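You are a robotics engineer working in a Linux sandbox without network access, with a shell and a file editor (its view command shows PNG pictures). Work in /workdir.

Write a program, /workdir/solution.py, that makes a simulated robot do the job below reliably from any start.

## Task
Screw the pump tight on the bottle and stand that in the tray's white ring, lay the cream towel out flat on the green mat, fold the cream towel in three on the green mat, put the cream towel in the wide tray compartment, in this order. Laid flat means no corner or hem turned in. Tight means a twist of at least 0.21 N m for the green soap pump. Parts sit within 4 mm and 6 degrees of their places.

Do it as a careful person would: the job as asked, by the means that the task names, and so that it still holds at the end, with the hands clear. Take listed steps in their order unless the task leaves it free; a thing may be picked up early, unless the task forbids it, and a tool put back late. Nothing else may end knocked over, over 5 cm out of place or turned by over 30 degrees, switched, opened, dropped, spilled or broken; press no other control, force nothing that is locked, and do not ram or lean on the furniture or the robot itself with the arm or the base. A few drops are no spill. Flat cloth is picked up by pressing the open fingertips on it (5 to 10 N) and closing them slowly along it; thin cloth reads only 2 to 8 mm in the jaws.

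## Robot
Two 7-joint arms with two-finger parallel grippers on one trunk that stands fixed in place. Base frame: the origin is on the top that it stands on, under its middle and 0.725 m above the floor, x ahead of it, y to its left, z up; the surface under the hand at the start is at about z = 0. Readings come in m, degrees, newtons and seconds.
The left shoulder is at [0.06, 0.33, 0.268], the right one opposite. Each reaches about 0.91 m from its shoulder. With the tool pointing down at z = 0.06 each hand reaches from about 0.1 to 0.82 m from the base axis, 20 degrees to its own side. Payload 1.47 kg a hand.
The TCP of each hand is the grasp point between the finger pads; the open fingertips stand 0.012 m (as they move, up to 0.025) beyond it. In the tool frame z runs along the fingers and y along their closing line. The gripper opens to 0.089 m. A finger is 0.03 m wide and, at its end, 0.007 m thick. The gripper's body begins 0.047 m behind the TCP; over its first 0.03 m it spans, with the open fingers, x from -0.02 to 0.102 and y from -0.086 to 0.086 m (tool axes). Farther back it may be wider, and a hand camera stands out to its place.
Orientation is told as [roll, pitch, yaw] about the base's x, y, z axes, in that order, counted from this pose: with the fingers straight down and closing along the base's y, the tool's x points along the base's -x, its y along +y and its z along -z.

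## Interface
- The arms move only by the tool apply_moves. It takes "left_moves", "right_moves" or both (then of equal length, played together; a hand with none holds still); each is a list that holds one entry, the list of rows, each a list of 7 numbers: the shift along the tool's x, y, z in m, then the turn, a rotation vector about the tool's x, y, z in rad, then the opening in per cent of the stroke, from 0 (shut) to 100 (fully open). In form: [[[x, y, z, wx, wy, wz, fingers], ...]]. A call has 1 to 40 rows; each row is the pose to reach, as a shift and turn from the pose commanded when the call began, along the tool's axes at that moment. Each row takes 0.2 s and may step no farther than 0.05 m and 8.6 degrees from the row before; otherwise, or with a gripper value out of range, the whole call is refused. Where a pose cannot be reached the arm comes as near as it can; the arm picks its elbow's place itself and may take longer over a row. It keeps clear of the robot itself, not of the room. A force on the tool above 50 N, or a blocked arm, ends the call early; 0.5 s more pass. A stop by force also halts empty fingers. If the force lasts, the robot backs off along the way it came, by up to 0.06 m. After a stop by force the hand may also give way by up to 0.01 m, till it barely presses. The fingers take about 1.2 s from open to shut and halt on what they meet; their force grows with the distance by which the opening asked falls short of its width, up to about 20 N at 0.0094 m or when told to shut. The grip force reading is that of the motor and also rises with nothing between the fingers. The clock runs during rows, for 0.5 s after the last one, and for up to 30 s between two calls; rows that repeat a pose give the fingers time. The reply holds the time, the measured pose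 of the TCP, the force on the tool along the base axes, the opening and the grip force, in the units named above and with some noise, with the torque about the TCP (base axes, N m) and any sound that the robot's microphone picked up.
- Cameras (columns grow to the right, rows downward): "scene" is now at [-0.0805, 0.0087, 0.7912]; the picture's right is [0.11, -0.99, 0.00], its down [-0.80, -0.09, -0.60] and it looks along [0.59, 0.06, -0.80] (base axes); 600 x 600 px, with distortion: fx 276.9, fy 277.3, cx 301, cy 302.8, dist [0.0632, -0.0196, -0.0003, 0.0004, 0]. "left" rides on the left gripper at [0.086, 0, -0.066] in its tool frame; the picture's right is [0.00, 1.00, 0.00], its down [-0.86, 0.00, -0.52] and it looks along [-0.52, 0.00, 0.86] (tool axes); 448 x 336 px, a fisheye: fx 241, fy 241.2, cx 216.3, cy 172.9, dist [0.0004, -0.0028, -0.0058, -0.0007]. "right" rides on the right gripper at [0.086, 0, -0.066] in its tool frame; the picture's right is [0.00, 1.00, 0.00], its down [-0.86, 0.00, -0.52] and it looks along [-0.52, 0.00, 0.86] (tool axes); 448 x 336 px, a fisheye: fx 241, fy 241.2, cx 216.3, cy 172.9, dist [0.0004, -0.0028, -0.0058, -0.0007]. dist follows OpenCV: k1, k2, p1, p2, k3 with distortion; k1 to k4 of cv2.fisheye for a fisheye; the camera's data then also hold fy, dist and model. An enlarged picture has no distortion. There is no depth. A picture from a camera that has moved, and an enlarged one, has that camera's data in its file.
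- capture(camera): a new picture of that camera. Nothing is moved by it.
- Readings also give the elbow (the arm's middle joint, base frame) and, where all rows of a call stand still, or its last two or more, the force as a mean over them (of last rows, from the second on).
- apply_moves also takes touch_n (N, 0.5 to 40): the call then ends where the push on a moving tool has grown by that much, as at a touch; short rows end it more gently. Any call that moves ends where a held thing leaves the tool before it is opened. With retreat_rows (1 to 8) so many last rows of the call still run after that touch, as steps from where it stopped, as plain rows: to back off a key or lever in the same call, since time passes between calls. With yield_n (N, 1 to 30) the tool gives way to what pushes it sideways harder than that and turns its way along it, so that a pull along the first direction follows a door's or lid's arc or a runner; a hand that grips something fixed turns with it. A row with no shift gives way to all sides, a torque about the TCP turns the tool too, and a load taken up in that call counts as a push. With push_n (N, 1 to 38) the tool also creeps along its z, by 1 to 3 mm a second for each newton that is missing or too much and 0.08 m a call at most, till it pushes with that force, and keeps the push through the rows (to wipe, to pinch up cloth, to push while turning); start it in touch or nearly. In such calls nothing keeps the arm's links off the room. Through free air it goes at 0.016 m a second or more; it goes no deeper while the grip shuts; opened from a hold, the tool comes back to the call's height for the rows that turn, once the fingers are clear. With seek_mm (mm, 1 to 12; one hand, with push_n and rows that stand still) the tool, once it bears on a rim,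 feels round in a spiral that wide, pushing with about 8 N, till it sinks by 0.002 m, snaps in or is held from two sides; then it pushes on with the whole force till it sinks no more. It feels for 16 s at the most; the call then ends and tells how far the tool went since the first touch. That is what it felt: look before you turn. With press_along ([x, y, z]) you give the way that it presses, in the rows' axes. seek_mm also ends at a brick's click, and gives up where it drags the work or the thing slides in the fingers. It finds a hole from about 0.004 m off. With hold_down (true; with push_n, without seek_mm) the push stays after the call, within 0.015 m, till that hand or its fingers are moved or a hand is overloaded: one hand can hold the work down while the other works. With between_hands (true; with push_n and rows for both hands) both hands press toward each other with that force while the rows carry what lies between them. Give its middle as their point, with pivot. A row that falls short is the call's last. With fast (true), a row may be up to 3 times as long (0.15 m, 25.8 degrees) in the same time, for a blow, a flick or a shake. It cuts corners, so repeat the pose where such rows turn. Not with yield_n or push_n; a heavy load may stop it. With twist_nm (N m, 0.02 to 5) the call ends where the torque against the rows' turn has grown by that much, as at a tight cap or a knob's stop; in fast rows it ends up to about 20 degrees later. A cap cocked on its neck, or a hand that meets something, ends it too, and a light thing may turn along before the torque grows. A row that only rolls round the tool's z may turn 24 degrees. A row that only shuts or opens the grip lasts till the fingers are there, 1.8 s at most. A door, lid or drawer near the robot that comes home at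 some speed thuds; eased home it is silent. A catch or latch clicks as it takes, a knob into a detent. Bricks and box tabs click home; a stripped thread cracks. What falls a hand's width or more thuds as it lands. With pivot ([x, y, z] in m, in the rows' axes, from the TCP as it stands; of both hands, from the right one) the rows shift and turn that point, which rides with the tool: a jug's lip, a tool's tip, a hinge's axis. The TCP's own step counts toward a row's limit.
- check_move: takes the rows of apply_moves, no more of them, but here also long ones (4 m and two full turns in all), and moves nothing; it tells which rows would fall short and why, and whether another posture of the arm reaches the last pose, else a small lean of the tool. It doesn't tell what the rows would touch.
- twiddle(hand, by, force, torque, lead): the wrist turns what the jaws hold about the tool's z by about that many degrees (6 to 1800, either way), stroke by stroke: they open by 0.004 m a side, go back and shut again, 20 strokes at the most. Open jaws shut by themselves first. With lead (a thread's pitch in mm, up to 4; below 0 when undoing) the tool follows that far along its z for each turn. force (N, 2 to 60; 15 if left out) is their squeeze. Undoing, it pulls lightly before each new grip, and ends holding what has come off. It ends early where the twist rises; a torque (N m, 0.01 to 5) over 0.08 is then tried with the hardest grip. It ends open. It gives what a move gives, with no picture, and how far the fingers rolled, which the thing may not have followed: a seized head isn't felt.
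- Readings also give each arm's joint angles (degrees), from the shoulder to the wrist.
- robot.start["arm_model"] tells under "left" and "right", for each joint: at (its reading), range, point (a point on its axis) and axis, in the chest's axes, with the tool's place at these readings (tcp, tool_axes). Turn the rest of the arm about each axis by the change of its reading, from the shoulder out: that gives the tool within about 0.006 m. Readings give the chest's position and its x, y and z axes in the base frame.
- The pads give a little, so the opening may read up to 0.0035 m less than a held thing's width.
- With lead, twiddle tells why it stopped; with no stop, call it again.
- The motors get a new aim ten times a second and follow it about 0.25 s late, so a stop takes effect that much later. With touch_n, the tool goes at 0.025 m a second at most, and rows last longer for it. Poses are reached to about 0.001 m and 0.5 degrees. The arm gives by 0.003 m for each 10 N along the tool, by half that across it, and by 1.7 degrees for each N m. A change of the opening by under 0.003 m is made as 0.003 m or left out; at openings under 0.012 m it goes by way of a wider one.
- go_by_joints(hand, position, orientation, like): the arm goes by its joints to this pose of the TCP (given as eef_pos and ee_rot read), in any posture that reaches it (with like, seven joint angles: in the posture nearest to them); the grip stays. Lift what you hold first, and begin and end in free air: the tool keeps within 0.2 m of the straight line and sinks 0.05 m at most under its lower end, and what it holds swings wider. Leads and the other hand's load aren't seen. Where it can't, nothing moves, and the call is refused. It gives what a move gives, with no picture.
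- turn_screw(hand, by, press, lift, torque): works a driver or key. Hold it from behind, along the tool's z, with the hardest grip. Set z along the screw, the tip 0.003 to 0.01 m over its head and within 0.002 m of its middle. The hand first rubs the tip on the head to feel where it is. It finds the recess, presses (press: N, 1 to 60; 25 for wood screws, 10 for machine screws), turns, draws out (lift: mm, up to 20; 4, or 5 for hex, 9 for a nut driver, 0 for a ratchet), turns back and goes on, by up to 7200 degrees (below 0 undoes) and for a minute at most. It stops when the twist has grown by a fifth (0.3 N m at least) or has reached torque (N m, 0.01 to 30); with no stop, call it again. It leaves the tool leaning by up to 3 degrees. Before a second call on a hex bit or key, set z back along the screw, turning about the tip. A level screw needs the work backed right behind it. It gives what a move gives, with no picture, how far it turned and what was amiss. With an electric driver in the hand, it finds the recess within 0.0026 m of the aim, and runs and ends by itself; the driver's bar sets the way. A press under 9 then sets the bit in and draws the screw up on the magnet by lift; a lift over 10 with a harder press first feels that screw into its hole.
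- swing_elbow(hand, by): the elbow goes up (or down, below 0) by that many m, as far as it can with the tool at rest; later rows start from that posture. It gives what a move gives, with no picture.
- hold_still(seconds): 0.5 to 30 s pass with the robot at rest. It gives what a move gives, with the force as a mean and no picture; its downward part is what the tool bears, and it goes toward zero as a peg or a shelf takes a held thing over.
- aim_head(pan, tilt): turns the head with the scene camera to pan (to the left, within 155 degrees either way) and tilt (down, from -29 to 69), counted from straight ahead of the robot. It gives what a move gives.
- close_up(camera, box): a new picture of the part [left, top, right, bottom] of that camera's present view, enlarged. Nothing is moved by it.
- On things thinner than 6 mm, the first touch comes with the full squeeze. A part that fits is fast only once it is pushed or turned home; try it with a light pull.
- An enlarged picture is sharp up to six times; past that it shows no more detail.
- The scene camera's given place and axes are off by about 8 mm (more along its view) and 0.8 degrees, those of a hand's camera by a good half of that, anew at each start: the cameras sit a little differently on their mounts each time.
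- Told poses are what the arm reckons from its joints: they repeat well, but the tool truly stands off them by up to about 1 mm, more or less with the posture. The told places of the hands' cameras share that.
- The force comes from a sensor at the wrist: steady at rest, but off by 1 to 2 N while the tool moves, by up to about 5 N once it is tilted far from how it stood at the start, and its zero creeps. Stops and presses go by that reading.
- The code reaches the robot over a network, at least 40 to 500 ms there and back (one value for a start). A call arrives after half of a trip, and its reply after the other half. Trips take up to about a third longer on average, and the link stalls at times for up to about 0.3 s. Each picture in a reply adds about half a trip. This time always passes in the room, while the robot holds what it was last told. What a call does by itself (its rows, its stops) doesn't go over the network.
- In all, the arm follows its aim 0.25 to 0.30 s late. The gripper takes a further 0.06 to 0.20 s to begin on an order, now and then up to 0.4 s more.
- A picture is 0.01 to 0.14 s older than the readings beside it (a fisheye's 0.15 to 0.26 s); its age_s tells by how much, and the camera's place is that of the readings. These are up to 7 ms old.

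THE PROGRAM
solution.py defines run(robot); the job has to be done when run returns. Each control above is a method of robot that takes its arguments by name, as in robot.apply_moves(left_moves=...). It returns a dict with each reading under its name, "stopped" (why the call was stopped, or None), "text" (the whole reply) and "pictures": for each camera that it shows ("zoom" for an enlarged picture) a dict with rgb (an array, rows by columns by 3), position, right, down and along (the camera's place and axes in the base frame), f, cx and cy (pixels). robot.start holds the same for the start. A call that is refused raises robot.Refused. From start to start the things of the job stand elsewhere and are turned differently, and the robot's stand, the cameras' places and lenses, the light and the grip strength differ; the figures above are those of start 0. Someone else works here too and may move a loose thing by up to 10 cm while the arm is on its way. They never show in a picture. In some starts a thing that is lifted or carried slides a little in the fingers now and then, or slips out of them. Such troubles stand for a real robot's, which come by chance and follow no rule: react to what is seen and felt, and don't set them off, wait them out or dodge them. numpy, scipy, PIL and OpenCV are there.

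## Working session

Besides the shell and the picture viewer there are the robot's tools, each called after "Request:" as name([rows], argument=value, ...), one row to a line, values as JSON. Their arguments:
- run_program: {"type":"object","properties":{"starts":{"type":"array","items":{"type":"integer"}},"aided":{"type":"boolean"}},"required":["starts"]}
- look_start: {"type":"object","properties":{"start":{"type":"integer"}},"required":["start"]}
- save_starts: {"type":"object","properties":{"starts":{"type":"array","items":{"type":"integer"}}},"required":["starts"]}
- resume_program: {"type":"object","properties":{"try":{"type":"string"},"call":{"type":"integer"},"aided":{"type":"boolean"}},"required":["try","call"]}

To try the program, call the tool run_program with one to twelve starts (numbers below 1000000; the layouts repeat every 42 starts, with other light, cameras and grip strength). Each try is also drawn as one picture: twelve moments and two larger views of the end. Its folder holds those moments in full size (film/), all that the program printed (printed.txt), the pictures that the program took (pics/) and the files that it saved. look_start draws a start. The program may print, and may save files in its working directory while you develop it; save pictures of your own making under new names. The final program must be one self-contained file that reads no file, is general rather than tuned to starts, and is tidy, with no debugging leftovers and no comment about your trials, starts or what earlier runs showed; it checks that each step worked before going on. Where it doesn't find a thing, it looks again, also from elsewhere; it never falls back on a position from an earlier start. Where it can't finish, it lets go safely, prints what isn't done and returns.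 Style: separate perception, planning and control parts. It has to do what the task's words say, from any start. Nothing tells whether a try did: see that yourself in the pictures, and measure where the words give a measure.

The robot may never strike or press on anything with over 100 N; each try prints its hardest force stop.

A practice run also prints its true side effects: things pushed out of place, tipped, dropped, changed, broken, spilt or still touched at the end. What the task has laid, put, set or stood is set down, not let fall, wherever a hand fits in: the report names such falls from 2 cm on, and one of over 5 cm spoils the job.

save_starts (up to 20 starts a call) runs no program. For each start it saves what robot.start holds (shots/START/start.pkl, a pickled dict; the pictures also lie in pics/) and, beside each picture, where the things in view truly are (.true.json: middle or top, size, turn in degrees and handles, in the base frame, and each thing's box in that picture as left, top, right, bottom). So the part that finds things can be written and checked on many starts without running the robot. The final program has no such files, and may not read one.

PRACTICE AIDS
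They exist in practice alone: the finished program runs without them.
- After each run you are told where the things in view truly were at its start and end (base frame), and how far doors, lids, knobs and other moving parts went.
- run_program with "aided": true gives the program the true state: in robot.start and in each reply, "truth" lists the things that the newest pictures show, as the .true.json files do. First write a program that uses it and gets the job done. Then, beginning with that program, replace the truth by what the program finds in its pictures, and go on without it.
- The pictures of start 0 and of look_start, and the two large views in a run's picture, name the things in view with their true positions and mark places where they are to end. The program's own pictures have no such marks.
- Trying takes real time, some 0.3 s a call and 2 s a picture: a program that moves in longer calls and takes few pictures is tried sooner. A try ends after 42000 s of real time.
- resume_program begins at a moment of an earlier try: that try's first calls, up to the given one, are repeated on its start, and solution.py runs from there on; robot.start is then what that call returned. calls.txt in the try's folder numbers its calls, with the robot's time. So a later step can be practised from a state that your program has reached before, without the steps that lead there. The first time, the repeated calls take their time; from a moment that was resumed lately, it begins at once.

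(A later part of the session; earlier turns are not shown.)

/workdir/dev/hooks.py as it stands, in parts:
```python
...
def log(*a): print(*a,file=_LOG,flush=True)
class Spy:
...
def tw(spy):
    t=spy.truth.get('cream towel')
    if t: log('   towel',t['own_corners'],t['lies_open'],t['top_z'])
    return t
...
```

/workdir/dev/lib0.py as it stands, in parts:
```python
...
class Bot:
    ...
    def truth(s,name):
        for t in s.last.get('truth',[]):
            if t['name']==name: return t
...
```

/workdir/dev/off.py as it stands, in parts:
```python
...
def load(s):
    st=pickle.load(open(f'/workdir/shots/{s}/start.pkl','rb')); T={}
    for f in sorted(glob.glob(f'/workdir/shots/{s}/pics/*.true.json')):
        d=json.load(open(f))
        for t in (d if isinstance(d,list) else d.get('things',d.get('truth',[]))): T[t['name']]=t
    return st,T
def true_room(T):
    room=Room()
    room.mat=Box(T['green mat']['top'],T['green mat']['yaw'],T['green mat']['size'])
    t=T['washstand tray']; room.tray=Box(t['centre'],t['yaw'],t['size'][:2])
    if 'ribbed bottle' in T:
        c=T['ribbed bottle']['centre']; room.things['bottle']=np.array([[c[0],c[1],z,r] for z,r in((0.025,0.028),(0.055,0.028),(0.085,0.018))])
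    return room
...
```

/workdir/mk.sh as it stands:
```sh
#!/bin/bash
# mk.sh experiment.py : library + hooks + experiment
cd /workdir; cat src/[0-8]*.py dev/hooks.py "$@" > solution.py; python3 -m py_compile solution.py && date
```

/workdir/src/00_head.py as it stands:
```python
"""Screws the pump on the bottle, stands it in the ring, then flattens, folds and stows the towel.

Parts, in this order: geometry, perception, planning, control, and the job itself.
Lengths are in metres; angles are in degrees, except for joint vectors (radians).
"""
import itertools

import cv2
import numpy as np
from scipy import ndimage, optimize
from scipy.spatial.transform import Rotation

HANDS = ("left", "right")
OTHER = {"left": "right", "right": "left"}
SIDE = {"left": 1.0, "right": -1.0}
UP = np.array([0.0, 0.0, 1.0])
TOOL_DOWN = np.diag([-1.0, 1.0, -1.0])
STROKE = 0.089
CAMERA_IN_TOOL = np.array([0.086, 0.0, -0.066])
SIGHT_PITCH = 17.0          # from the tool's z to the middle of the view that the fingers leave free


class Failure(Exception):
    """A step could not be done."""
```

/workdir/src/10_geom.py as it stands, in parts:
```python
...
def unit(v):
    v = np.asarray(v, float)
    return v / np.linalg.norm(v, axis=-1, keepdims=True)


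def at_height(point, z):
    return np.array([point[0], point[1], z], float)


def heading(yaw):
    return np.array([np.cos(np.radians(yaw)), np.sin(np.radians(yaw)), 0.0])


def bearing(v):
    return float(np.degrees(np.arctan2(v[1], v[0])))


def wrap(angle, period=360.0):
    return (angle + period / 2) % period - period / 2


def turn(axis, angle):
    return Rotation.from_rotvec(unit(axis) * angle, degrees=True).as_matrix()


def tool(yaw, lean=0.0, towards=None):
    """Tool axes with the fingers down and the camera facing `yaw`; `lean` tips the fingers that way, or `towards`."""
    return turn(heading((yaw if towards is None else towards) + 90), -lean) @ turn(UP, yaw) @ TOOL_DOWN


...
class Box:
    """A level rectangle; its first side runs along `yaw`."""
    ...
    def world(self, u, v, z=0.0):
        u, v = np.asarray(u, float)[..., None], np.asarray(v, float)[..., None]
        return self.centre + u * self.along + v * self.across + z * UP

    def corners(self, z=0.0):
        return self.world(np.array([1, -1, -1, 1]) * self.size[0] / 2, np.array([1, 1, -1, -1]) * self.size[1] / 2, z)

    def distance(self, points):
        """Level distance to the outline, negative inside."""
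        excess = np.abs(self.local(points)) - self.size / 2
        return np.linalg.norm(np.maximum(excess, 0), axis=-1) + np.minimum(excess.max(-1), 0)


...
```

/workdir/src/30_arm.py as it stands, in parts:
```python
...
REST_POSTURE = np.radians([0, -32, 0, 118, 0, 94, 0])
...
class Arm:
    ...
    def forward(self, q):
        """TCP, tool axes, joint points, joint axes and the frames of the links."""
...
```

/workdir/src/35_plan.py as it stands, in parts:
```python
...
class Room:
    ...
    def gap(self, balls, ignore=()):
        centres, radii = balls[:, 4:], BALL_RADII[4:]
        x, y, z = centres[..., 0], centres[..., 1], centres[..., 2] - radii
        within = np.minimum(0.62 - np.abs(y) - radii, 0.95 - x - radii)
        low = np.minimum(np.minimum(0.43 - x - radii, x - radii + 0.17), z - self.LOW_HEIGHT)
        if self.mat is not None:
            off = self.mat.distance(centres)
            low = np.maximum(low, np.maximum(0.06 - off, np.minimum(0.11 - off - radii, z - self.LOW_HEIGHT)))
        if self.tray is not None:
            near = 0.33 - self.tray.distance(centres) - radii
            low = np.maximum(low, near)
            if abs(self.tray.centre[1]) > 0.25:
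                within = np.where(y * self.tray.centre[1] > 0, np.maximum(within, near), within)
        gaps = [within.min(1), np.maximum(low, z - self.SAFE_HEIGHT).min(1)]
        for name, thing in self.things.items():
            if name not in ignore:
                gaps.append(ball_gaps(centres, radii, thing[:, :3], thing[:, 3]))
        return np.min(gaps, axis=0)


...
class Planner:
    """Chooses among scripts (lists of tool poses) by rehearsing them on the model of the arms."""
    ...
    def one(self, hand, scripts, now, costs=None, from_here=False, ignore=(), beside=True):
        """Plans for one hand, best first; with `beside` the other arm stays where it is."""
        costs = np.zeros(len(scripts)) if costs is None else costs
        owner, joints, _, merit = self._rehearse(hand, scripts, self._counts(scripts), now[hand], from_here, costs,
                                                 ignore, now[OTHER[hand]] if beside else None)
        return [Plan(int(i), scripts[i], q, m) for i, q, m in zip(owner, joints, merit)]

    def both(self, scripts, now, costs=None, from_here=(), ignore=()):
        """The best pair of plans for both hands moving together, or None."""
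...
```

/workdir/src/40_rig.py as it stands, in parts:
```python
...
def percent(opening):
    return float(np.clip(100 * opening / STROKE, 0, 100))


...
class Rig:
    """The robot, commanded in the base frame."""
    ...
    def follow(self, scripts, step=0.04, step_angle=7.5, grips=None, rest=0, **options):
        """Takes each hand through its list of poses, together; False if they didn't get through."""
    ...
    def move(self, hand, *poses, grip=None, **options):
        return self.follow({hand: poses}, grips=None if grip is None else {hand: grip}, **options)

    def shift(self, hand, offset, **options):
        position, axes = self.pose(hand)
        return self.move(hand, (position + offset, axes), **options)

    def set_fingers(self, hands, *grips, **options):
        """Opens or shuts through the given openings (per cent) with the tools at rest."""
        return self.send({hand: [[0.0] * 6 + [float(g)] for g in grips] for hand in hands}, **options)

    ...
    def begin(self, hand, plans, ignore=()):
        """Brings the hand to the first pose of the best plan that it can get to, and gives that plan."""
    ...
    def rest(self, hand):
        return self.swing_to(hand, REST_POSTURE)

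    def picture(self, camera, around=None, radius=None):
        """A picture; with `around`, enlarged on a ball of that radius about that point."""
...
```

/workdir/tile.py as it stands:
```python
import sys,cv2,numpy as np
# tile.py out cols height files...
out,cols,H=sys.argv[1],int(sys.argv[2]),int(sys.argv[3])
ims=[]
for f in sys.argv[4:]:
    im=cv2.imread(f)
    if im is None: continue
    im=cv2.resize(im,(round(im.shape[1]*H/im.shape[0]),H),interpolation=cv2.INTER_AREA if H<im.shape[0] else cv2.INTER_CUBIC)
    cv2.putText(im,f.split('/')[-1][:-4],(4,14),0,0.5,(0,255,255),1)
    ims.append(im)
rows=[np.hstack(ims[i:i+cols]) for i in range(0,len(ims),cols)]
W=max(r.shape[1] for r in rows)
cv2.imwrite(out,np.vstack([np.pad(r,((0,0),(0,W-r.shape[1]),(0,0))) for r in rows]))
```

View /workdir/v/a.png

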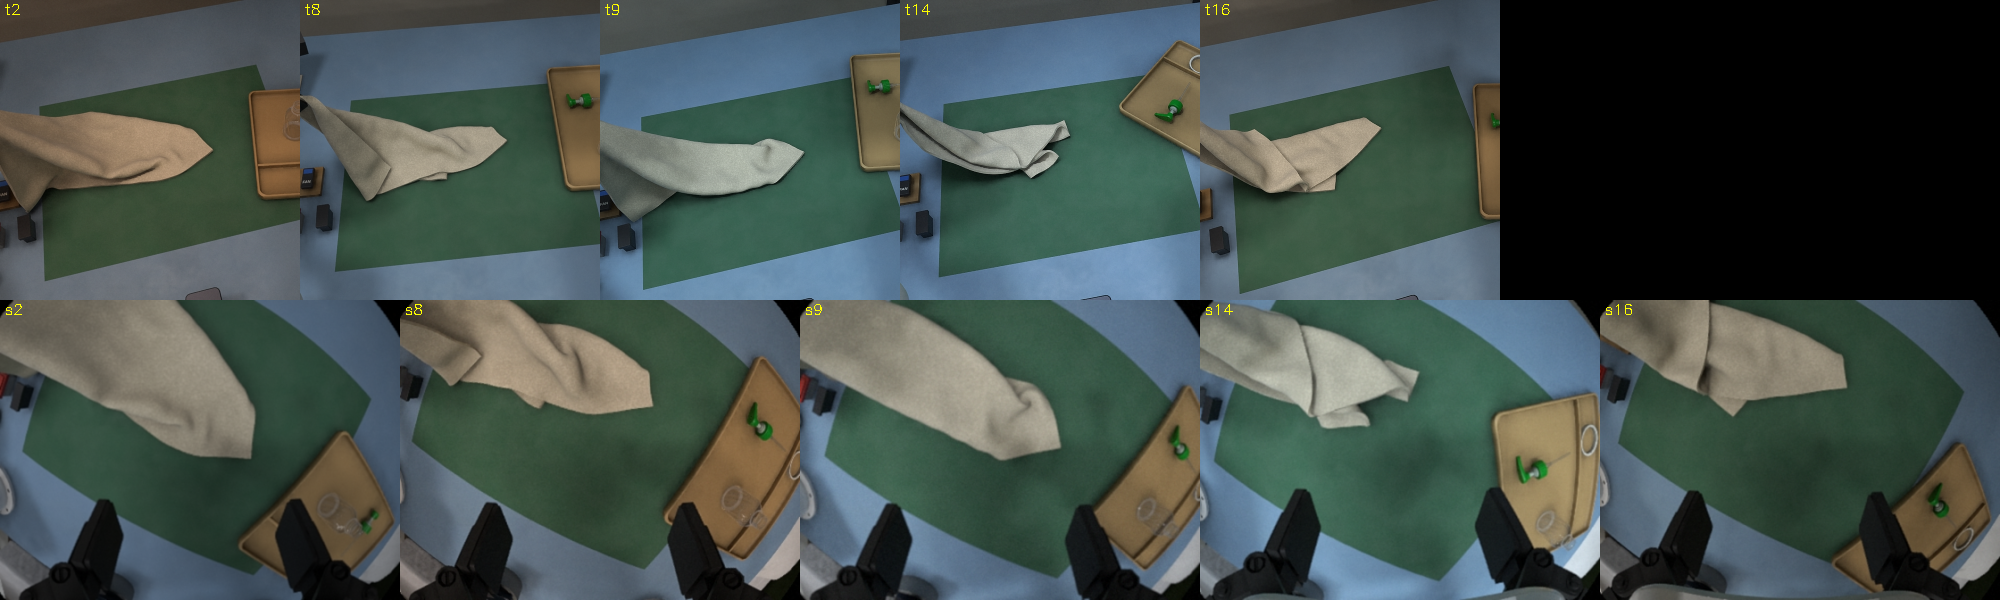

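```bash
cd /workdir; cat > src/36_cloth_plan.py <<'EOF'
# ---------------------------------------------------------------- planning: the towel

PINCH_OPENING = 0.071
PINCH_INSET = 0.025
PINCH_HEIGHT = 0.02
HOVER_HEIGHT = 0.12
LAY_HEIGHT = 0.034


def choose_site(room):
    """Where the flat towel fits best: on the mat, off the tray and the pole, its length across the robot."""
    ticks = np.linspace(-0.5, 0.5, 17)
    rim = np.array([(a, b) for a in ticks for b in ticks if 0.5 in (abs(a), abs(b))]) * TOWEL_SIZE
    u, v = np.meshgrid(np.arange(-0.15, 0.151, 0.005), np.arange(-0.15, 0.151, 0.005))
    centres = room.mat.world(u.ravel(), v.ravel())
    choices = []
    for yaw in 90 + wrap(room.mat.yaw, 90) + np.array([0, -5, 5, -10, 10]):
        shape = Box([0, 0], yaw, TOWEL_SIZE)
        outline = centres[:, None] + shape.world(rim[:, 0], rim[:, 1])
        margins = [(-room.mat.distance(outline).max(1), 1.0, 0.02), (room.tray.distance(outline).min(1) - 0.005, 2.0, 0.02),
                   (shape.distance(-centres) - 0.05, 2.0, 0.02)]
        merit = -sum(weight * np.maximum(wish - margin, 0) ** 2 for margin, weight, wish in margins)
        merit -= 0.004 * np.sum((centres[:, :2] - [0.4, 0.0]) ** 2, axis=1) + 2e-6 * abs(yaw - 90)
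        choices.append((merit.max(), Box(centres[merit.argmax()], yaw, TOWEL_SIZE)))
    return max(choices, key=lambda choice: choice[0])[1]


class Pinch:
    """A way of pinching the cloth at a point; `outlet` is the bearing in which the cloth leaves the fingers."""

    def __init__(self, point, outlet, flip, lean, cost):
        self.point, self.outlet, self.flip, self.lean, self.cost = point, outlet, flip, lean, cost
        self.axes = tool(outlet + flip, lean)

    def pose(self, height):
        tip = at_height(self.point, height - PINCH_HEIGHT + 0.015 * abs(np.sin(np.radians(self.lean))))
        return tip - self.axes[:, 2] * PINCH_HEIGHT, self.axes

    def approach(self):
        return [self.pose(HOVER_HEIGHT), self.pose(PINCH_HEIGHT)]

    def held(self, position, outlet, lean=(0.0, 0.0)):
        """The pose that holds the cloth at a position with its outlet turned to a bearing."""
        return position, tool(outlet + self.flip, *lean)


def fingers_clear(room, point, outlet):
    """Whether the open fingertips can land at a point without meeting the tray or the pole."""
    tips = Box(point, outlet, [0.034, PINCH_OPENING + 0.03])
    spots = tips.world(*np.meshgrid(np.linspace(-0.5, 0.5, 3) * tips.size[0], np.linspace(-0.5, 0.5, 7) * tips.size[1]))
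    return room.tray.distance(spots).min() > 0.004 and np.linalg.norm(spots[..., :2], axis=-1).min() > 0.055


def corner_pinches(room, corner):
    """The better ways of pinching a corner."""
    places = []
    for inset, twist in itertools.product((PINCH_INSET, 0.035, 0.05, 0.07, 0.1), (0, -20, 20, -40, 40)):
        point, outlet = corner.point + heading(corner.inward) * inset, corner.inward + twist
        if fingers_clear(room, point, outlet):
            places.append((60 * (inset - PINCH_INSET) + abs(twist) / 30, point, outlet))
    return [Pinch(point, outlet, flip, lean, cost + abs(lean) / 20)
            for cost, point, outlet in sorted(places, key=lambda place: place[0])[:3]
            for flip in (0, 180) for lean in (0, 25, -25)]


def leans(hand, point):
    """Leans (angle, bearing) worth trying at a point: outwards for reach, inwards near the arm's own foot."""
    offset = point - [0.06, 0.33 * SIDE[hand], 0.07]
    if np.linalg.norm(offset[:2]) < 0.32 and np.linalg.norm(offset) < 0.45:
        return [(0, 0), (25, 180), (45, 180)]
    if np.linalg.norm(offset) > 0.55:
        return [(0, 0), (25, bearing(offset)), (50, bearing(offset))]
    return [(0, 0)] * 3


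EOF
cat > src/60_towel.py <<'EOF'
# ---------------------------------------------------------------- the job: the towel

HANG_HEIGHT = 0.52
LONG_SPAN = TOWEL_SIZE[0] - 0.035


class Cloth:
    """The hands' skills with the towel."""

    def __init__(self, rig, planner, eyes):
        self.rig, self.planner, self.eyes, self.room = rig, planner, eyes, planner.room
        self.site = choose_site(self.room)
        self.holds = {}

    def pinch(self, hand, pinch):
        """Pinches the cloth from the hover pose; False if the jaws close on nothing."""
        rig = self.rig
        rig.move(hand, pinch.pose(0.045), grip=percent(PINCH_OPENING), step=0.03)
        rig.move(hand, pinch.pose(0.008), step=0.01, touch_n=3)
        down = (rig.pose(hand)[1].T @ -UP).tolist()
        rig.set_fingers([hand], percent(PINCH_OPENING), 60, 40, 20, 0, push_n=8, press_along=down)
        rig.shift(hand, UP * 0.012, step=0.012)
        if rig.gap(hand) < 0.0015:
            self.let_go([hand])
            return False
        self.holds[hand] = pinch
        return True

    def let_go(self, hands):
        rig = self.rig
        rig.set_fingers(hands, 25, 50, 70)
        rig.follow({hand: [(rig.pose(hand)[0] + UP * 0.09, rig.pose(hand)[1])] for hand in hands}, step=0.03)
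        for hand in hands:
            self.holds.pop(hand, None)

    def trail_scripts(self, hand, pinch):
        """Lifts the towel by one point and draws it down again, so that its lowest corner lies out on the mat."""
        aside = self.site.along * SIDE[hand]
        tail, outlet = self.site.centre - aside * 0.07, bearing(-aside)
        way = [tail + UP * HANG_HEIGHT, tail + aside * 0.08 + UP * 0.44, tail + aside * 0.25 + UP * 0.31]
        return [([pinch.held(point, outlet + slack, leans(hand, point)[k]) for point in way], abs(slack) / 120 + 0.1 * k)
                for slack in (0, -60, 60, -120, 120) for k in range(3)]

    def take_one(self, corner):
        """Pinches a corner with the hand that suits and trails the towel; gives that hand."""
        rig, best = self.rig, []
        for hand in HANDS:
            ways = [(pinch, pinch.approach() + [pinch.pose(0.2)] + script, pinch.cost + cost)
                    for pinch in corner_pinches(self.room, corner) for script, cost in self.trail_scripts(hand, pinch)]
            plans = self.planner.one(hand, [w[1] for w in ways], rig.joints(), [w[2] for w in ways]) if ways else []
            if plans:
                best.append((plans[0].merit, hand, plans, ways))
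        if not best:
            return None
        _, hand, plans, ways = max(best, key=lambda b: b[0])
        plan = rig.begin(hand, plans)
        self.eyes.confirm(hand, corner)
        if not self.pinch(hand, ways[plan.index][0]):
            return None
        rig.move(hand, *plan.poses[2:4], step=0.03, rest=8)
        rig.move(hand, *plan.poses[4:], step=0.02)
        return hand

    def lay_scripts(self, hand, pinch, span, drop, sense):
        """Holds the towel up by two points `span` apart and lays it down, drawing it along `sense` times x."""
        site = self.site
        aside, onward = site.along * SIDE[hand], -site.across * sense
        end = site.centre + aside * span / 2 + onward * (drop / 2 - 0.018)
        start = end - onward * (drop + 0.02)
        outlet = bearing(-aside - onward * (0.9 if drop > 0.22 else 0.3))
        middle = site.centre + aside * 0.15 + UP * (drop + 0.09)
        way = [middle, middle + aside * (span / 2 - 0.15), start + UP * (drop + 0.04), start + onward * 0.07 + UP * (drop - 0.02),
               end - onward * 0.04 + UP * (LAY_HEIGHT + 0.015), end + UP * LAY_HEIGHT]
        return [([pinch.held(point, outlet + slack, leans(hand, point)[k]) for point in way], abs(slack) / 40 + 0.2 * k)
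                for slack in (0, -30, 30, -70, 70) for k in range(3)]

    def plan_two(self, corners, span, drop, sense):
        """Plans pinching the given corners, with what the other hand already holds, and laying the towel down."""
        rig, ways = self.rig, {}
        for hand in HANDS:
            if hand in corners:
                starts = [(p, p.approach() + [p.pose(0.07)], p.cost) for p in corner_pinches(self.room, corners[hand])]
            else:
                starts = [(self.holds[hand], [rig.pose(hand)] * 3, 0.0)]
            ways[hand] = [(pinch, start + script, cost + extra) for pinch, start, cost in starts
                          for script, extra in self.lay_scripts(hand, pinch, span, drop, sense)]
            if not ways[hand]:
                return None
        plans = self.planner.both({h: [w[1] for w in ways[h]] for h in HANDS}, rig.joints(),
                                  {h: [w[2] for w in ways[h]] for h in HANDS}, [h for h in HANDS if h not in corners])
        for hand in plans or ():
            plans[hand].pinch = ways[hand][plans[hand].index][0]
        return plans

    def stretch(self, limit):
        """Draws the hands apart until the cloth is taut; gives the distance between them."""
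        rig = self.rig
        (left, left_axes), (right, right_axes) = rig.pose("left"), rig.pose("right")
        more = unit(left - right) * (limit - np.linalg.norm(left - right)) / 2
        rig.follow({"left": [(left + more, left_axes)], "right": [(right - more, right_axes)]}, step=0.004, touch_n=3)
        return float(np.linalg.norm(rig.pose("left")[0] - rig.pose("right")[0]))

    def take_two(self, corners, span, drop, senses):
        """Pinches the corners, stretches the towel between the hands and lays it down; gives the span felt."""
        rig = self.rig
        options = [(plans, cost) for sense, cost in senses for plans in [self.plan_two(corners, span, drop, sense)] if plans]
        if not options:
            return None
        plans = max(options, key=lambda option: option[0]["left"].merit - option[1])[0]
        for hand in corners:
            rig.begin(hand, [plans[hand]])
            self.eyes.confirm(hand, corners[hand])
        for hand in corners:
            if not self.pinch(hand, plans[hand].pinch):
                return None
        rig.follow({hand: plans[hand].poses[2:4] for hand in HANDS}, step=0.03)
        felt = self.stretch(span + 0.05)
        self.eyes.note("stretched", felt)
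        wider = {hand: self.site.along * SIDE[hand] * (felt - 0.012 - span) / 2 for hand in HANDS}
        way = {hand: [(p + wider[hand], r) for p, r in plans[hand].poses[4:]] for hand in HANDS}
        rig.follow({hand: way[hand][:2] for hand in HANDS}, step=0.025, rest=6)
        self.eyes.note("hanging", felt)
        rig.follow({hand: way[hand][2:] for hand in HANDS}, step=0.018)
        return felt


EOF
python3 - <<'EOF'
p='/workdir/src/00_head.py'; s=open(p).read()
s=s.replace('STROKE = 0.089\n','STROKE = 0.089\nTOWEL_SIZE = np.array([0.40, 0.24])\n'); open(p,'w').write(s)
p='/workdir/src/35_plan.py'; s=open(p).read()
s=s.replace('''        for name, thing in self.things.items():''','''        if self.tray is not None:
            gaps.append(np.maximum(self.tray.distance(centres) - radii, z - 0.015)[:, :-2].min(1))
        for name, thing in self.things.items():''')
open(p,'w').write(s)
EOF
cat > dev/e7.py <<'EOF'
class Corner:
    def __init__(s,point,inward): s.point,s.inward=at_height(point,0),inward
class TruthEyes:
    def __init__(s,spy,rig): s.spy,s.rig=spy,rig
    def C(s): return np.array(s.spy.truth['cream towel']['own_corners'])
    def confirm(s,hand,corner): s.rig.picture(hand); log('   corner',corner.point,corner.inward)
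    def note(s,what,v=None,pic=False):
        log('NOTE',what,v); tw(s.spy)
        if pic or what=='hanging': s.rig.picture('scene',s.site.centre+UP*0.05,0.36)
def bis(C,i,j,k): return bearing(unit(at_height(C[j]-C[i],0))+unit(at_height(C[k]-C[i],0)))
def run(robot):
    spy=Spy(robot); room=true_room(spy); pl=Planner(robot.start,room); rig=Rig(spy,pl); eyes=TruthEyes(spy,rig)
    try:
        cl=Cloth(rig,pl,eyes); site=eyes.site=cl.site; log('site',site.centre,site.yaw)
        rig.rest('left'); rig.rest('right'); eyes.note('start',pic=True)
        C=eyes.C(); d=turn(UP,-45)@unit(at_height(C[3]-C[2],0))
        hand=cl.take_one(Corner(C[2],bearing(d))); eyes.note('trailed',hand,True); o=OTHER[hand]
        C=eyes.C(); senses=[(1,0),(-1,0)]
        felt=cl.take_two({o:Corner(C[0],bearing(C[2]-C[0]))},0.42,0.2,senses); eyes.note('M',felt)
        cl.let_go([o]); rig.rest(o); eyes.note('M free',pic=True)
        C=eyes.C()
        felt=cl.take_two({o:Corner(C[1],bis(C,1,0,2))},LONG_SPAN,0.24,senses); eyes.note('laid',felt)
        cl.let_go(HANDS); rig.rest('left'); rig.rest('right'); eyes.note('free',pic=True)
    except Exception: log(_tb.format_exc()); print('EXC')
EOF
cat > /tmp/t3.py <<'EOF'
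exec(open('/workdir/dev/off.py').read())
import time
class Corner:
    def __init__(s,point,inward): s.point,s.inward=at_height(point,0),inward
class FakeRig:
    def __init__(s,pl): s.pl=pl; s.q={h:REST_POSTURE.copy() for h in HANDS}
    def joints(s): return s.q
    def pose(s,h):
        p,r=s.pl.arms[h].forward(s.q[h][None])[:2]; return p[0],r[0]
for s in map(int,sys.argv[1:]):
    st,T=load(s); room=true_room(T); pl=Planner(st,room); rig=FakeRig(pl); cl=Cloth(rig,pl,None); site=cl.site
    C=np.array(T['cream towel']['own_corners']); d=turn(UP,-45)@unit(at_height(C[3]-C[2],0)); corner=Corner(C[2],bearing(d))
    t0=time.time(); best=[]
    for hand in HANDS:
        ways=[(p,p.approach()+[p.pose(0.2)]+sc,p.cost+c) for p in corner_pinches(room,corner) for sc,c in cl.trail_scripts(hand,p)]
        plans=pl.one(hand,[w[1] for w in ways],rig.joints(),[w[2] for w in ways])
        if plans: best.append((plans[0].merit,hand,plans[0],ways[plans[0].index]))
    msg=f'{s} site {site.centre[:2]} {site.yaw} first {[(round(b[0],1),b[1],round(b[3][2],1)) for b in best]} {time.time()-t0:.1f}s'
    if best:
        _,hand,plan,w=max(best,key=lambda b:b[0]); o=OTHER[hand]; rig.q[hand]=plan.joints[-1]; cl.holds[hand]=w[0]
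        a=site.along*SIDE[hand]; t0=time.time()
        P=[cl.plan_two({o:Corner(site.centre-a*0.09,bearing(a))},0.42,0.2,se) for se in(1,-1)]
        msg+=f" M {[p and round(p['left'].merit,1) for p in P]} {time.time()-t0:.1f}s"
        for p,se in zip(P,(1,-1)):
            if not p: continue
            rig.q[hand]=p[hand].joints[-1]; rig.q[o]=REST_POSTURE.copy(); on=-site.across*se
            pt=site.centre-a*0.11-on*0.115
            Q=[cl.plan_two({o:Corner(pt,bearing(on)+14*np.sign(np.cross(on,a)[2]))},LONG_SPAN,0.24,s2) for s2 in(1,-1)]
            msg+=f" L{se} {[q and round(q['left'].merit,1) for q in Q]}"
    print(msg,flush=True)
EOF
(python3 /tmp/t3.py 0 2 12 29 40 > /tmp/o1 2>&1 &  python3 /tmp/t3.py 1 17 36 11 38 > /tmp/o2 2>&1; wait); cat /tmp/o1 /tmp/o2
```

```text
0 site [0.305 0.17 ] 90.0 first [(np.float64(4.2), 'left', 0.1), (np.float64(3.6), 'right', 0.2)] 5.2s M [np.float64(9.1), np.float64(9.1)] 3.8s L1 [np.float64(10.0), np.float64(10.7)] L-1 [np.float64(9.5), np.float64(9.5)]
2 site [0.46  0.065] 90.0 first [(np.float64(3.9), 'left', 0.1), (np.float64(4.1), 'right', 0.1)] 5.4s M [np.float64(9.2), np.float64(8.7)] 3.9s L1 [np.float64(10.4), np.float64(10.4)] L-1 [np.float64(10.4), np.float64(10.4)]
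12 site [0.25 0.04] 90.0 first [(np.float64(4.0), 'left', 0.0), (np.float64(4.3), 'right', 0.0)] 6.5s M [np.float64(8.9), np.float64(8.8)] 3.0s L1 [np.float64(8.0), np.float64(8.8)] L-1 [np.float64(8.5), np.float64(9.0)]
29 site [ 0.465 -0.125] 90.0 first [(np.float64(1.8), 'left', 1.9), (np.float64(4.3), 'right', 0.0)] 3.8s M [None, None] 3.5s
40 site [0.305 0.175] 85.0 first [(np.float64(4.2), 'left', 0.0), (np.float64(3.6), 'right', 0.2)] 6.0s M [np.float64(9.2), np.float64(8.9)] 3.8s L1 [np.float64(10.2), np.float64(10.4)] L-1 [np.float64(9.4), np.float64(9.4)]
1 site [ 0.215 -0.015] 90.0 first [(np.float64(4.2), 'left', 0.1), (np.float64(4.2), 'right', 0.1)] 6.0s M [None, np.float64(9.5)] 2.9s L-1 [None, np.float64(9.5)]
17 site [ 0.17 -0.02] 80.0 first [(np.float64(4.2), 'left', 0.1), (np.float64(4.0), 'right', 0.1)] 5.7s M [None, np.float64(8.5)] 1.9s L-1 [np.float64(5.3), np.float64(8.4)]
36 site [ 0.17  -0.015] 85.0 first [(np.float64(3.3), 'left', 0.1), (np.float64(4.1), 'right', 0.1)] 5.9s M [None, np.float64(6.9)] 2.6s L-1 [None, np.float64(7.9)]
11 site [0.525 0.015] 90.0 first [(np.float64(4.1), 'left', 0.1), (np.float64(4.2), 'right', 0.1)] 6.0s M [np.float64(11.0), np.float64(11.1)] 5.6s L1 [np.float64(10.8), np.float64(10.9)] L-1 [np.float64(10.6), np.float64(10.8)]
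38 site [0.59  0.015] 90.0 first [(np.float64(3.7), 'left', 0.2), (np.float64(3.9), 'right', 0.2)] 4.5s M [np.float64(10.1), np.float64(10.1)] 4.9s L1 [np.float64(9.7), np.float64(10.1)] L-1 [np.float64(10.2), np.float64(10.3)]
```

```bash
cd /workdir; ./mk.sh dev/e7.py
```

```text
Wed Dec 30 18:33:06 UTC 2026
```

Request:
run_program(starts=[2,16,0,1,17,11], aided=true)

```text
start 2: the program ran to its end; ended at 122 s after 44 calls; force stops 0; side effects: none; picture: runs/011_start2/film.png
truly, at the start (base frame, m): washstand tray middle [0.34, -0.32, 0.01], turned -10.0 degrees; ribbed bottle middle [0.378, -0.256, 0.051], turned -10.0 degrees; green soap pump middle [0.352, -0.382, 0.02], turned -94.0 degrees; cream towel middle [0.335, 0.081, 0.019], its own corners [[0.229, 0.029, 0.005], [0.329, -0.005, 0.005], [0.463, -0.025, 0.004], [0.25, 0.072, 0.056]], 32% lying open; green mat top [0.385, 0.02, 0.0], turned -90.0 degrees; wide tray compartment top [0.375, -0.327, 0.005], turned -10.0 degrees; green soap pump head middle [0.416, -0.392, 0.018], slid to -0.0 (shut 0.0, open 0.009); blank module middle [0.285, 0.292, 0.016], turned -87.0 degrees; blue barred rocker middle [0.375, 0.333, 0.021], turned -90.0 degrees; red switch module middle [0.285, 0.348, 0.018], turned -92.0 degrees; red barred rocker middle [0.375, 0.385, 0.021], turned -90.0 degrees; rocker board middle [0.375, 0.385, 0.011], turned -90.0 degrees
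truly, at the end (base frame, m): washstand tray middle [0.34, -0.32, 0.01], turned -10.0 degrees; ribbed bottle middle [0.378, -0.256, 0.051], turned -10.0 degrees; green soap pump middle [0.352, -0.382, 0.02], turned -94.0 degrees; cream towel middle [0.512, 0.099, 0.013], its own corners [[0.389, 0.287, 0.009], [0.586, 0.254, 0.009], [0.579, -0.122, 0.003], [0.424, 0.062, 0.007]], 41% lying open; green mat top [0.385, 0.02, 0.0], turned -90.0 degrees; wide tray compartment top [0.375, -0.327, 0.005], turned -10.0 degrees; blue barred rocker middle [0.375, 0.333, 0.021], turned -90.0 degrees; red barred rocker middle [0.375, 0.385, 0.021], turned -90.0 degrees; red switch module middle [0.285, 0.348, 0.018], turned -92.0 degrees; green soap pump head middle [0.416, -0.392, 0.018], slid to -0.0 (shut 0.0, open 0.009); blank module middle [0.285, 0.292, 0.016], turned -87.0 degrees; yellow barred rocker middle [0.375, 0.437, 0.021], turned -90.0 degrees; yellow switch module middle [0.287, 0.404, 0.018], turned -86.0 degrees; rocker board middle [0.375, 0.385, 0.011], turned -90.0 degrees; blue switch module middle [0.286, 0.46, 0.018], turned -93.0 degrees; socket guard middle [0.21, 0.37, 0.011], turned -105.0 degrees
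truly, parts that move: green soap pump head slides from 0 (shut) to 9 (open) mm: -0 at the start, -0 to -0 on the way, -0 at the end

start 16: the program ran to its end; ended at 114 s after 43 calls; force stops 0; side effects: none; picture: runs/011_start16/film.png
truly, at the start (base frame, m): washstand tray middle [0.316, -0.343, 0.01], turned 75.0 degrees; ribbed bottle middle [0.255, -0.301, 0.051], turned 75.0 degrees; green soap pump middle [0.378, -0.337, 0.02], turned -9.0 degrees; cream towel middle [0.322, 0.087, 0.019], its own corners [[0.212, 0.043, 0.006], [0.347, -0.014, 0.003], [0.434, -0.03, 0.007], [0.236, 0.094, 0.062]], 32% lying open; green mat top [0.385, 0.02, 0.0], turned -90.0 degrees; wide tray compartment top [0.325, -0.31, 0.005], turned 75.0 degrees; green soap pump head middle [0.393, -0.275, 0.018], slid to -0.0 (shut 0.0, open 0.009); blue barred rocker middle [0.375, 0.333, 0.021], turned -90.0 degrees; blank module middle [0.285, 0.292, 0.016], turned -87.0 degrees; red barred rocker middle [0.375, 0.385, 0.021], turned -90.0 degrees; red switch module middle [0.285, 0.348, 0.018], turned -92.0 degrees; rocker board middle [0.375, 0.385, 0.011], turned -90.0 degrees
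truly, at the end (base frame, m): washstand tray middle [0.316, -0.343, 0.01], turned 75.0 degrees; ribbed bottle middle [0.255, -0.301, 0.051], turned 75.0 degrees; green soap pump middle [0.378, -0.337, 0.02], turned -9.0 degrees; cream towel middle [0.439, 0.021, 0.006], its own corners [[0.352, -0.189, 0.005], [0.592, -0.137, 0.008], [0.576, 0.189, 0.017], [0.33, 0.222, 0.003]], 82% lying open; green mat top [0.385, 0.02, 0.0], turned -90.0 degrees; wide tray compartment top [0.325, -0.31, 0.005], turned 75.0 degrees; blue barred rocker middle [0.375, 0.333, 0.021], turned -90.0 degrees; red barred rocker middle [0.375, 0.385, 0.021], turned -90.0 degrees; green soap pump head middle [0.393, -0.275, 0.018], slid to -0.0 (shut 0.0, open 0.009); red switch module middle [0.285, 0.348, 0.018], turned -92.0 degrees; blank module middle [0.285, 0.292, 0.016], turned -87.0 degrees; yellow barred rocker middle [0.375, 0.437, 0.021], turned -90.0 degrees; yellow switch module middle [0.287, 0.404, 0.018], turned -86.0 degrees; rocker board middle [0.375, 0.385, 0.011], turned -90.0 degrees; blue switch module middle [0.286, 0.46, 0.018], turned -93.0 degrees; socket guard middle [0.21, 0.37, 0.011], turned -105.0 degrees
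truly, parts that move: green soap pump head slides from 0 (shut) to 9 (open) mm: -0 at the start, -0 to -0 on the way, -0 at the end

start 0: the program ran to its end; ended at 120 s after 43 calls; force stops 1, the hardest at 63 N; side effects: none; picture: runs/011_start0/film.png
truly, at the start (base frame, m): washstand tray middle [0.563, -0.204, 0.01], turned 77.0 degrees; ribbed bottle middle [0.5, -0.164, 0.051], turned 77.0 degrees; green soap pump middle [0.625, -0.195, 0.02], turned -6.0 degrees; cream towel middle [0.355, 0.223, 0.018], its own corners [[0.265, 0.15, 0.007], [0.408, 0.131, 0.003], [0.484, 0.124, 0.003], [0.272, 0.19, 0.058]], 32% lying open; green mat top [0.385, 0.12, 0.0], turned -90.0 degrees; wide tray compartment top [0.571, -0.17, 0.005], turned 77.0 degrees; green soap pump head middle [0.638, -0.132, 0.018], slid to -0.0 (shut 0.0, open 0.009); blank module middle [0.285, 0.392, 0.016], turned -87.0 degrees; blue barred rocker middle [0.375, 0.433, 0.021], turned -90.0 degrees; red switch module middle [0.285, 0.448, 0.018], turned -92.0 degrees; red barred rocker middle [0.375, 0.485, 0.021], turned -90.0 degrees
truly, at the end (base frame, m): washstand tray middle [0.563, -0.204, 0.01], turned 77.0 degrees; ribbed bottle middle [0.5, -0.164, 0.051], turned 77.0 degrees; green soap pump middle [0.625, -0.195, 0.02], turned -6.0 degrees; cream towel middle [0.331, 0.133, 0.009], its own corners [[0.2, -0.064, 0.003], [0.421, -0.025, 0.003], [0.401, 0.366, 0.003], [0.344, 0.18, 0.003]], 51% lying open; green mat top [0.385, 0.12, 0.0], turned -90.0 degrees; wide tray compartment top [0.571, -0.17, 0.005], turned 77.0 degrees; blue barred rocker middle [0.375, 0.433, 0.021], turned -90.0 degrees; blank module middle [0.282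, 0.37, 0.016], turned -89.0 degrees; red switch module middle [0.285, 0.448, 0.018], turned -92.0 degrees; red barred rocker middle [0.375, 0.485, 0.021], turned -90.0 degrees; rocker board middle [0.375, 0.485, 0.011], turned -90.0 degrees; yellow switch module middle [0.287, 0.504, 0.018], turned -86.0 degrees; yellow barred rocker middle [0.375, 0.537, 0.021], turned -90.0 degrees; socket guard middle [0.21, 0.47, 0.011], turned -105.0 degrees
truly, parts that move: green soap pump head slides from 0 (shut) to 9 (open) mm: -0 at the start, -0 to -0 on the way, -0 at the end

start 1: the program ran to its end; ended at 107 s after 43 calls; force stops 0; side effects: none; picture: runs/011_start1/film.png
truly, at the start (base frame, m): washstand tray middle [0.544, -0.109, 0.01], turned -104.0 degrees; ribbed bottle middle [0.606, -0.15, 0.051], turned -104.0 degrees; green soap pump middle [0.482, -0.118, 0.02], turned 173.0 degrees; cream towel middle [0.158, -0.064, 0.019], its own corners [[0.213, -0.169, 0.007], [0.239, -0.072, 0.007], [0.27, 0.057, 0.006], [0.172, -0.147, 0.052]], 31% lying open; green mat top [0.18, -0.015, 0.0], turned 0.0 degrees; wide tray compartment top [0.536, -0.143, 0.005], turned -104.0 degrees; green soap pump head middle [0.468, -0.18, 0.018], slid to -0.0 (shut 0.0, open 0.009)
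truly, at the end (base frame, m): washstand tray middle [0.544, -0.109, 0.01], turned -104.0 degrees; ribbed bottle middle [0.606, -0.15, 0.051], turned -104.0 degrees; green soap pump middle [0.482, -0.118, 0.02], turned 173.0 degrees; cream towel middle [0.196, -0.01, 0.006], its own corners [[0.307, 0.199, 0.007], [0.065, 0.181, 0.005], [0.063, -0.195, 0.021], [0.298, -0.216, 0.003]], 87% lying open; green mat top [0.18, -0.015, 0.0], turned 0.0 degrees; wide tray compartment top [0.536, -0.143, 0.005], turned -104.0 degrees; green soap pump head middle [0.468, -0.18, 0.018], slid to -0.0 (shut 0.0, open 0.009)
truly, parts that move: green soap pump head slides from 0 (shut) to 9 (open) mm: -0 at the start, -0 to -0 on the way, -0 at the end

start 17: the program ran to its end; ended at 123 s after 43 calls; force stops 0; side effects: guest towel is still touched; picture: runs/011_start17/film.png
truly, at the start (base frame, m): washstand tray middle [0.451, -0.164, 0.01], turned -116.0 degrees; ribbed bottle middle [0.502, -0.217, 0.051], turned -116.0 degrees; green soap pump middle [0.388, -0.158, 0.02], turned 160.0 degrees; cream towel middle [0.16, -0.026, 0.017], its own corners [[0.199, -0.133, 0.005], [0.265, -0.007, 0.003], [0.288, 0.082, 0.004], [0.163, -0.113, 0.055]], 33% lying open; green mat top [0.18, -0.015, 0.0], turned 0.0 degrees; wide tray compartment top [0.435, -0.195, 0.005], turned -116.0 degrees; green soap pump head middle [0.361, -0.217, 0.018], slid to -0.0 (shut 0.0, open 0.009)
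truly, at the end (base frame, m): washstand tray middle [0.451, -0.164, 0.01], turned -116.0 degrees; ribbed bottle middle [0.502, -0.217, 0.051], turned -116.0 degrees; green soap pump middle [0.388, -0.158, 0.02], turned 160.0 degrees; cream towel middle [0.092, -0.044, 0.016], its own corners [[0.212, -0.218, 0.003], [0.064, -0.202, 0.006], [0.078, 0.178, 0.003], [0.152, -0.026, 0.014]], 36% lying open; green mat top [0.18, -0.015, 0.0], turned 0.0 degrees; wide tray compartment top [0.435, -0.195, 0.005], turned -116.0 degrees; green soap pump head middle [0.361, -0.217, 0.018], slid to -0.0 (shut 0.0, open 0.009)
truly, parts that move: green soap pump head slides from 0 (shut) to 9 (open) mm: -0 at the start, -0 to -0 on the way, -0 at the end

start 11: the program ran to its end; ended at 121 s after 43 calls; force stops 0; side effects: none; picture: runs/011_start11/film.png
truly, at the start (base frame, m): washstand tray middle [0.227, 0.002, 0.01], turned 171.0 degrees; ribbed bottle middle [0.191, -0.063, 0.051], turned 171.0 degrees; green soap pump middle [0.214, 0.063, 0.02], turned 88.0 degrees; cream towel middle [0.595, 0.026, 0.019], its own corners [[0.595, 0.136, 0.006], [0.522, 0.061, 0.005], [0.444, -0.04, 0.005], [0.62, 0.104, 0.055]], 31% lying open; green mat top [0.52, 0.015, 0.0], turned -180.0 degrees; wide tray compartment top [0.193, 0.008, 0.005], turned 171.0 degrees; green soap pump head middle [0.15, 0.072, 0.018], slid to -0.0 (shut 0.0, open 0.009); blank module middle [0.792, 0.115, 0.016], turned -177.0 degrees
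truly, at the end (base frame, m): washstand tray middle [0.227, 0.002, 0.01], turned 171.0 degrees; ribbed bottle middle [0.191, -0.063, 0.051], turned 171.0 degrees; green soap pump middle [0.214, 0.063, 0.02], turned 88.0 degrees; cream towel middle [0.519, 0.016, 0.006], its own corners [[0.63, 0.217, 0.003], [0.381, 0.172, 0.007], [0.424, -0.169, 0.046], [0.599, -0.194, 0.003]], 79% lying open; green mat top [0.52, 0.015, 0.0], turned -180.0 degrees; wide tray compartment top [0.193, 0.008, 0.005], turned 171.0 degrees
truly, parts that move: green soap pump head slides from 0 (shut) to 9 (open) mm: -0 at the start, -0 to -0 on the way, -0 at the end
```

```bash
cd /workdir; for s in 2 16 0 1 17 11; do echo == $s; grep -E 'NOTE|towel|>>' runs/011_start$s/log.txt | cut -c1-150 | grep -v 'force on the tool changed' | sed -n '5,20p' | paste - - | cut -c1-200; done; F=""; for s in 2 16 0 1 17 11; do for f in $(grep "close_up" runs/011_start$s/log.txt | sed 's/#\([0-9]*\) .*/\1/' | tail -5); do F="$F runs/011_start$s/p$(printf %03d $f).png"; done; done; python3 tile.py v/a.png 5 250 $F
```

```text
== 2
NOTE stretched 0.4693080331722439	   towel [[0.474, 0.312, 0.299], [0.438, 0.169, 0.102], [0.468, -0.192, 0.274], [0.443, -0.032, 0.099]] 0.17 0.299
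NOTE hanging 0.4693080331722439	   towel [[0.336, 0.307, 0.247], [0.289, 0.173, 0.043], [0.33, -0.186, 0.224], [0.303, -0.036, 0.042]] 0.18 0.247
NOTE M 0.4693080331722439	   towel [[0.555, 0.307, 0.042], [0.362, 0.175, 0.004], [0.551, -0.186, 0.019], [0.364, -0.036, 0.008]] 0.52 0.042
NOTE M free None	   towel [[0.56, 0.313, 0.012], [0.363, 0.173, 0.004], [0.551, -0.185, 0.019], [0.364, -0.036, 0.008]] 0.58 0.026
NOTE stretched 0.3534004527444751	   towel [[0.473, 0.276, 0.116], [0.468, 0.249, 0.333], [0.476, -0.128, 0.314], [0.431, 0.062, 0.177]] 0.16 0.333
NOTE hanging 0.3534004527444751	   towel [[0.315, 0.279, 0.063], [0.31, 0.243, 0.282], [0.319, -0.123, 0.264], [0.273, 0.057, 0.117]] 0.17 0.282
NOTE laid 0.3534004527444751	   towel [[0.39, 0.287, 0.009], [0.569, 0.243, 0.038], [0.578, -0.121, 0.018], [0.423, 0.06, 0.006]] 0.38 0.038
NOTE free None	   towel [[0.389, 0.287, 0.009], [0.586, 0.254, 0.009], [0.579, -0.122, 0.003], [0.424, 0.062, 0.007]] 0.41 0.037
== 16
NOTE stretched 0.4686042039930927	   towel [[0.414, -0.224, 0.283], [0.416, -0.082, 0.095], [0.414, 0.275, 0.282], [0.432, 0.061, 0.187]] 0.21 0.283
NOTE hanging 0.4686042039930927	   towel [[0.275, -0.22, 0.233], [0.264, -0.083, 0.041], [0.271, 0.27, 0.229], [0.289, 0.059, 0.131]] 0.21 0.233
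NOTE M 0.4686042039930927	   towel [[0.494, -0.219, 0.029], [0.315, -0.09, 0.003], [0.495, 0.268, 0.024], [0.46, 0.059, 0.002]] 0.45 0.041
NOTE M free None	   towel [[0.488, -0.214, 0.023], [0.315, -0.087, 0.003], [0.495, 0.268, 0.024], [0.461, 0.063, 0.002]] 0.47 0.036
NOTE stretched 0.3532010475635654	   towel [[0.395, -0.162, 0.113], [0.422, -0.165, 0.329], [0.421, 0.215, 0.32], [0.385, 0.208, 0.11]] 0.18 0.329
NOTE hanging 0.3532010475635654	   towel [[0.251, -0.161, 0.058], [0.264, -0.159, 0.277], [0.263, 0.209, 0.27], [0.228, 0.21, 0.058]] 0.19 0.277
NOTE laid 0.3532010475635654	   towel [[0.359, -0.189, 0.005], [0.526, -0.158, 0.034], [0.525, 0.209, 0.025], [0.328, 0.221, 0.003]] 0.67 0.034
NOTE free None	   towel [[0.352, -0.189, 0.005], [0.592, -0.137, 0.008], [0.576, 0.189, 0.017], [0.33, 0.222, 0.003]] 0.82 0.032
== 0
NOTE stretched 0.4698005534266642	   towel [[0.3, -0.084, 0.287], [0.313, 0.055, 0.085], [0.289, 0.414, 0.279], [0.307, 0.281, 0.1]] 0.18 0.287
NOTE hanging 0.4698005534266642	   towel [[0.439, -0.078, 0.237], [0.469, 0.052, 0.031], [0.434, 0.408, 0.223], [0.472, 0.287, 0.049]] 0.19 0.237
      >> ['stops so far: 1, the hardest at 63 N', 'stopped in row 18 (left hand): the force on the tool passed its limit at 63 N (the readings are fro	NOTE M 0.4698005534266642
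   towel [[0.26, -0.078, 0.049], [0.415, 0.055, 0.003], [0.254, 0.409, 0.048], [0.411, 0.284, 0.007]] 0.44 0.055	      >> ['stops so far: 1, the hardest at 63 N']
      >> ['stops so far: 1, the hardest at 63 N']	      >> ['stops so far: 1, the hardest at 63 N']
NOTE M free None	   towel [[0.304, -0.069, 0.014], [0.414, 0.057, 0.003], [0.254, 0.409, 0.048], [0.412, 0.286, 0.007]] 0.45 0.054
      >> ['stops so far: 1, the hardest at 63 N']	      >> ['stops so far: 1, the hardest at 63 N']
      >> ['stops so far: 1, the hardest at 63 N']	      >> ['stops so far: 1, the hardest at 63 N']
== 1
NOTE stretched 0.3770030901730117	   towel [[0.205, 0.229, 0.297], [0.223, 0.122, 0.131], [0.197, -0.22, 0.281], [0.186, -0.095, 0.094]] 0.23 0.3
NOTE hanging 0.3770030901730117	   towel [[0.328, 0.218, 0.238], [0.394, 0.124, 0.081], [0.335, -0.213, 0.23], [0.325, -0.108, 0.032]] 0.23 0.244
NOTE M 0.3770030901730117	   towel [[0.126, 0.216, 0.052], [0.266, 0.156, 0.003], [0.116, -0.215, 0.025], [0.286, -0.09, 0.003]] 0.49 0.052
NOTE M free None	   towel [[0.053, 0.199, 0.003], [0.275, 0.149, 0.003], [0.116, -0.215, 0.025], [0.286, -0.09, 0.003]] 0.52 0.034
NOTE stretched 0.3624000137969092	   towel [[0.21, 0.197, 0.095], [0.211, 0.175, 0.337], [0.192, -0.209, 0.326], [0.213, -0.208, 0.108]] 0.15 0.337
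NOTE hanging 0.3624000137969092	   towel [[0.382, 0.189, 0.032], [0.364, 0.17, 0.283], [0.361, -0.203, 0.262], [0.38, -0.212, 0.065]] 0.16 0.283
NOTE laid 0.3624000137969092	   towel [[0.306, 0.2, 0.006], [0.11, 0.167, 0.042], [0.093, -0.201, 0.032], [0.295, -0.216, 0.003]] 0.79 0.042
NOTE free None	   towel [[0.307, 0.199, 0.007], [0.065, 0.181, 0.005], [0.063, -0.195, 0.021], [0.298, -0.216, 0.003]] 0.87 0.03
== 17
NOTE stretched 0.45268917592538044	   towel [[0.118, -0.294, 0.276], [0.137, -0.124, 0.107], [0.202, 0.226, 0.291], [0.163, 0.059, 0.116]] 0.18 0.293
NOTE hanging 0.45268917592538044	   towel [[0.251, -0.315, 0.227], [0.279, -0.158, 0.046], [0.339, 0.196, 0.235], [0.317, 0.032, 0.053]] 0.18 0.243
NOTE M 0.45268917592538044	   towel [[0.059, -0.264, 0.037], [0.213, -0.143, 0.003], [0.124, 0.232, 0.033], [0.237, 0.042, 0.007]] 0.48 0.037
      >> ["right hand out of reach, approached as far as the arm can: row 3 (row 3: the arm would meet the robot's body; short by 0.024 m and 0.0 degr	NOTE M free None
   towel [[0.044, -0.259, 0.018], [0.215, -0.135, 0.003], [0.124, 0.233, 0.033], [0.238, 0.049, 0.007]] 0.48 0.033	NOTE stretched 0.345706580787812
   towel [[0.096, -0.198, 0.1], [0.129, -0.201, 0.339], [0.189, 0.167, 0.336], [0.15, -0.032, 0.198]] 0.2 0.339	NOTE hanging 0.345706580787812
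   towel [[0.251, -0.244, 0.055], [0.285, -0.222, 0.29], [0.343, 0.133, 0.279], [0.343, -0.07, 0.145]] 0.2 0.29	NOTE laid 0.345706580787812
   towel [[0.201, -0.222, 0.003], [0.031, -0.178, 0.043], [0.09, 0.177, 0.04], [0.15, -0.027, 0.012]] 0.35 0.05	NOTE free None
== 11
NOTE stretched 0.4697024696549934	   towel [[0.517, 0.271, 0.268], [0.508, 0.112, 0.097], [0.517, -0.242, 0.272], [0.513, -0.094, 0.103]] 0.2 0.284
NOTE hanging 0.4697024696549934	   towel [[0.655, 0.266, 0.219], [0.656, 0.116, 0.039], [0.656, -0.236, 0.222], [0.658, -0.098, 0.046]] 0.2 0.234
NOTE M 0.4697024696549934	   towel [[0.433, 0.264, 0.012], [0.618, 0.119, 0.003], [0.436, -0.236, 0.017], [0.609, -0.095, 0.003]] 0.5 0.034
NOTE M free None	   towel [[0.417, 0.259, 0.004], [0.617, 0.117, 0.003], [0.436, -0.236, 0.017], [0.609, -0.095, 0.003]] 0.58 0.036
NOTE stretched 0.34840529559695277	   towel [[0.561, 0.215, 0.099], [0.513, 0.2, 0.33], [0.517, -0.172, 0.304], [0.559, -0.188, 0.133]] 0.17 0.332
NOTE hanging 0.34840529559695277	   towel [[0.718, 0.207, 0.047], [0.673, 0.194, 0.278], [0.676, -0.169, 0.256], [0.696, -0.189, 0.084]] 0.19 0.28
NOTE laid 0.34840529559695277	   towel [[0.628, 0.218, 0.003], [0.413, 0.194, 0.034], [0.408, -0.17, 0.017], [0.601, -0.194, 0.003]] 0.73 0.035
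NOTE free None	   towel [[0.63, 0.217, 0.003], [0.381, 0.172, 0.007], [0.424, -0.169, 0.046], [0.599, -0.194, 0.003]] 0.79 0.046
```

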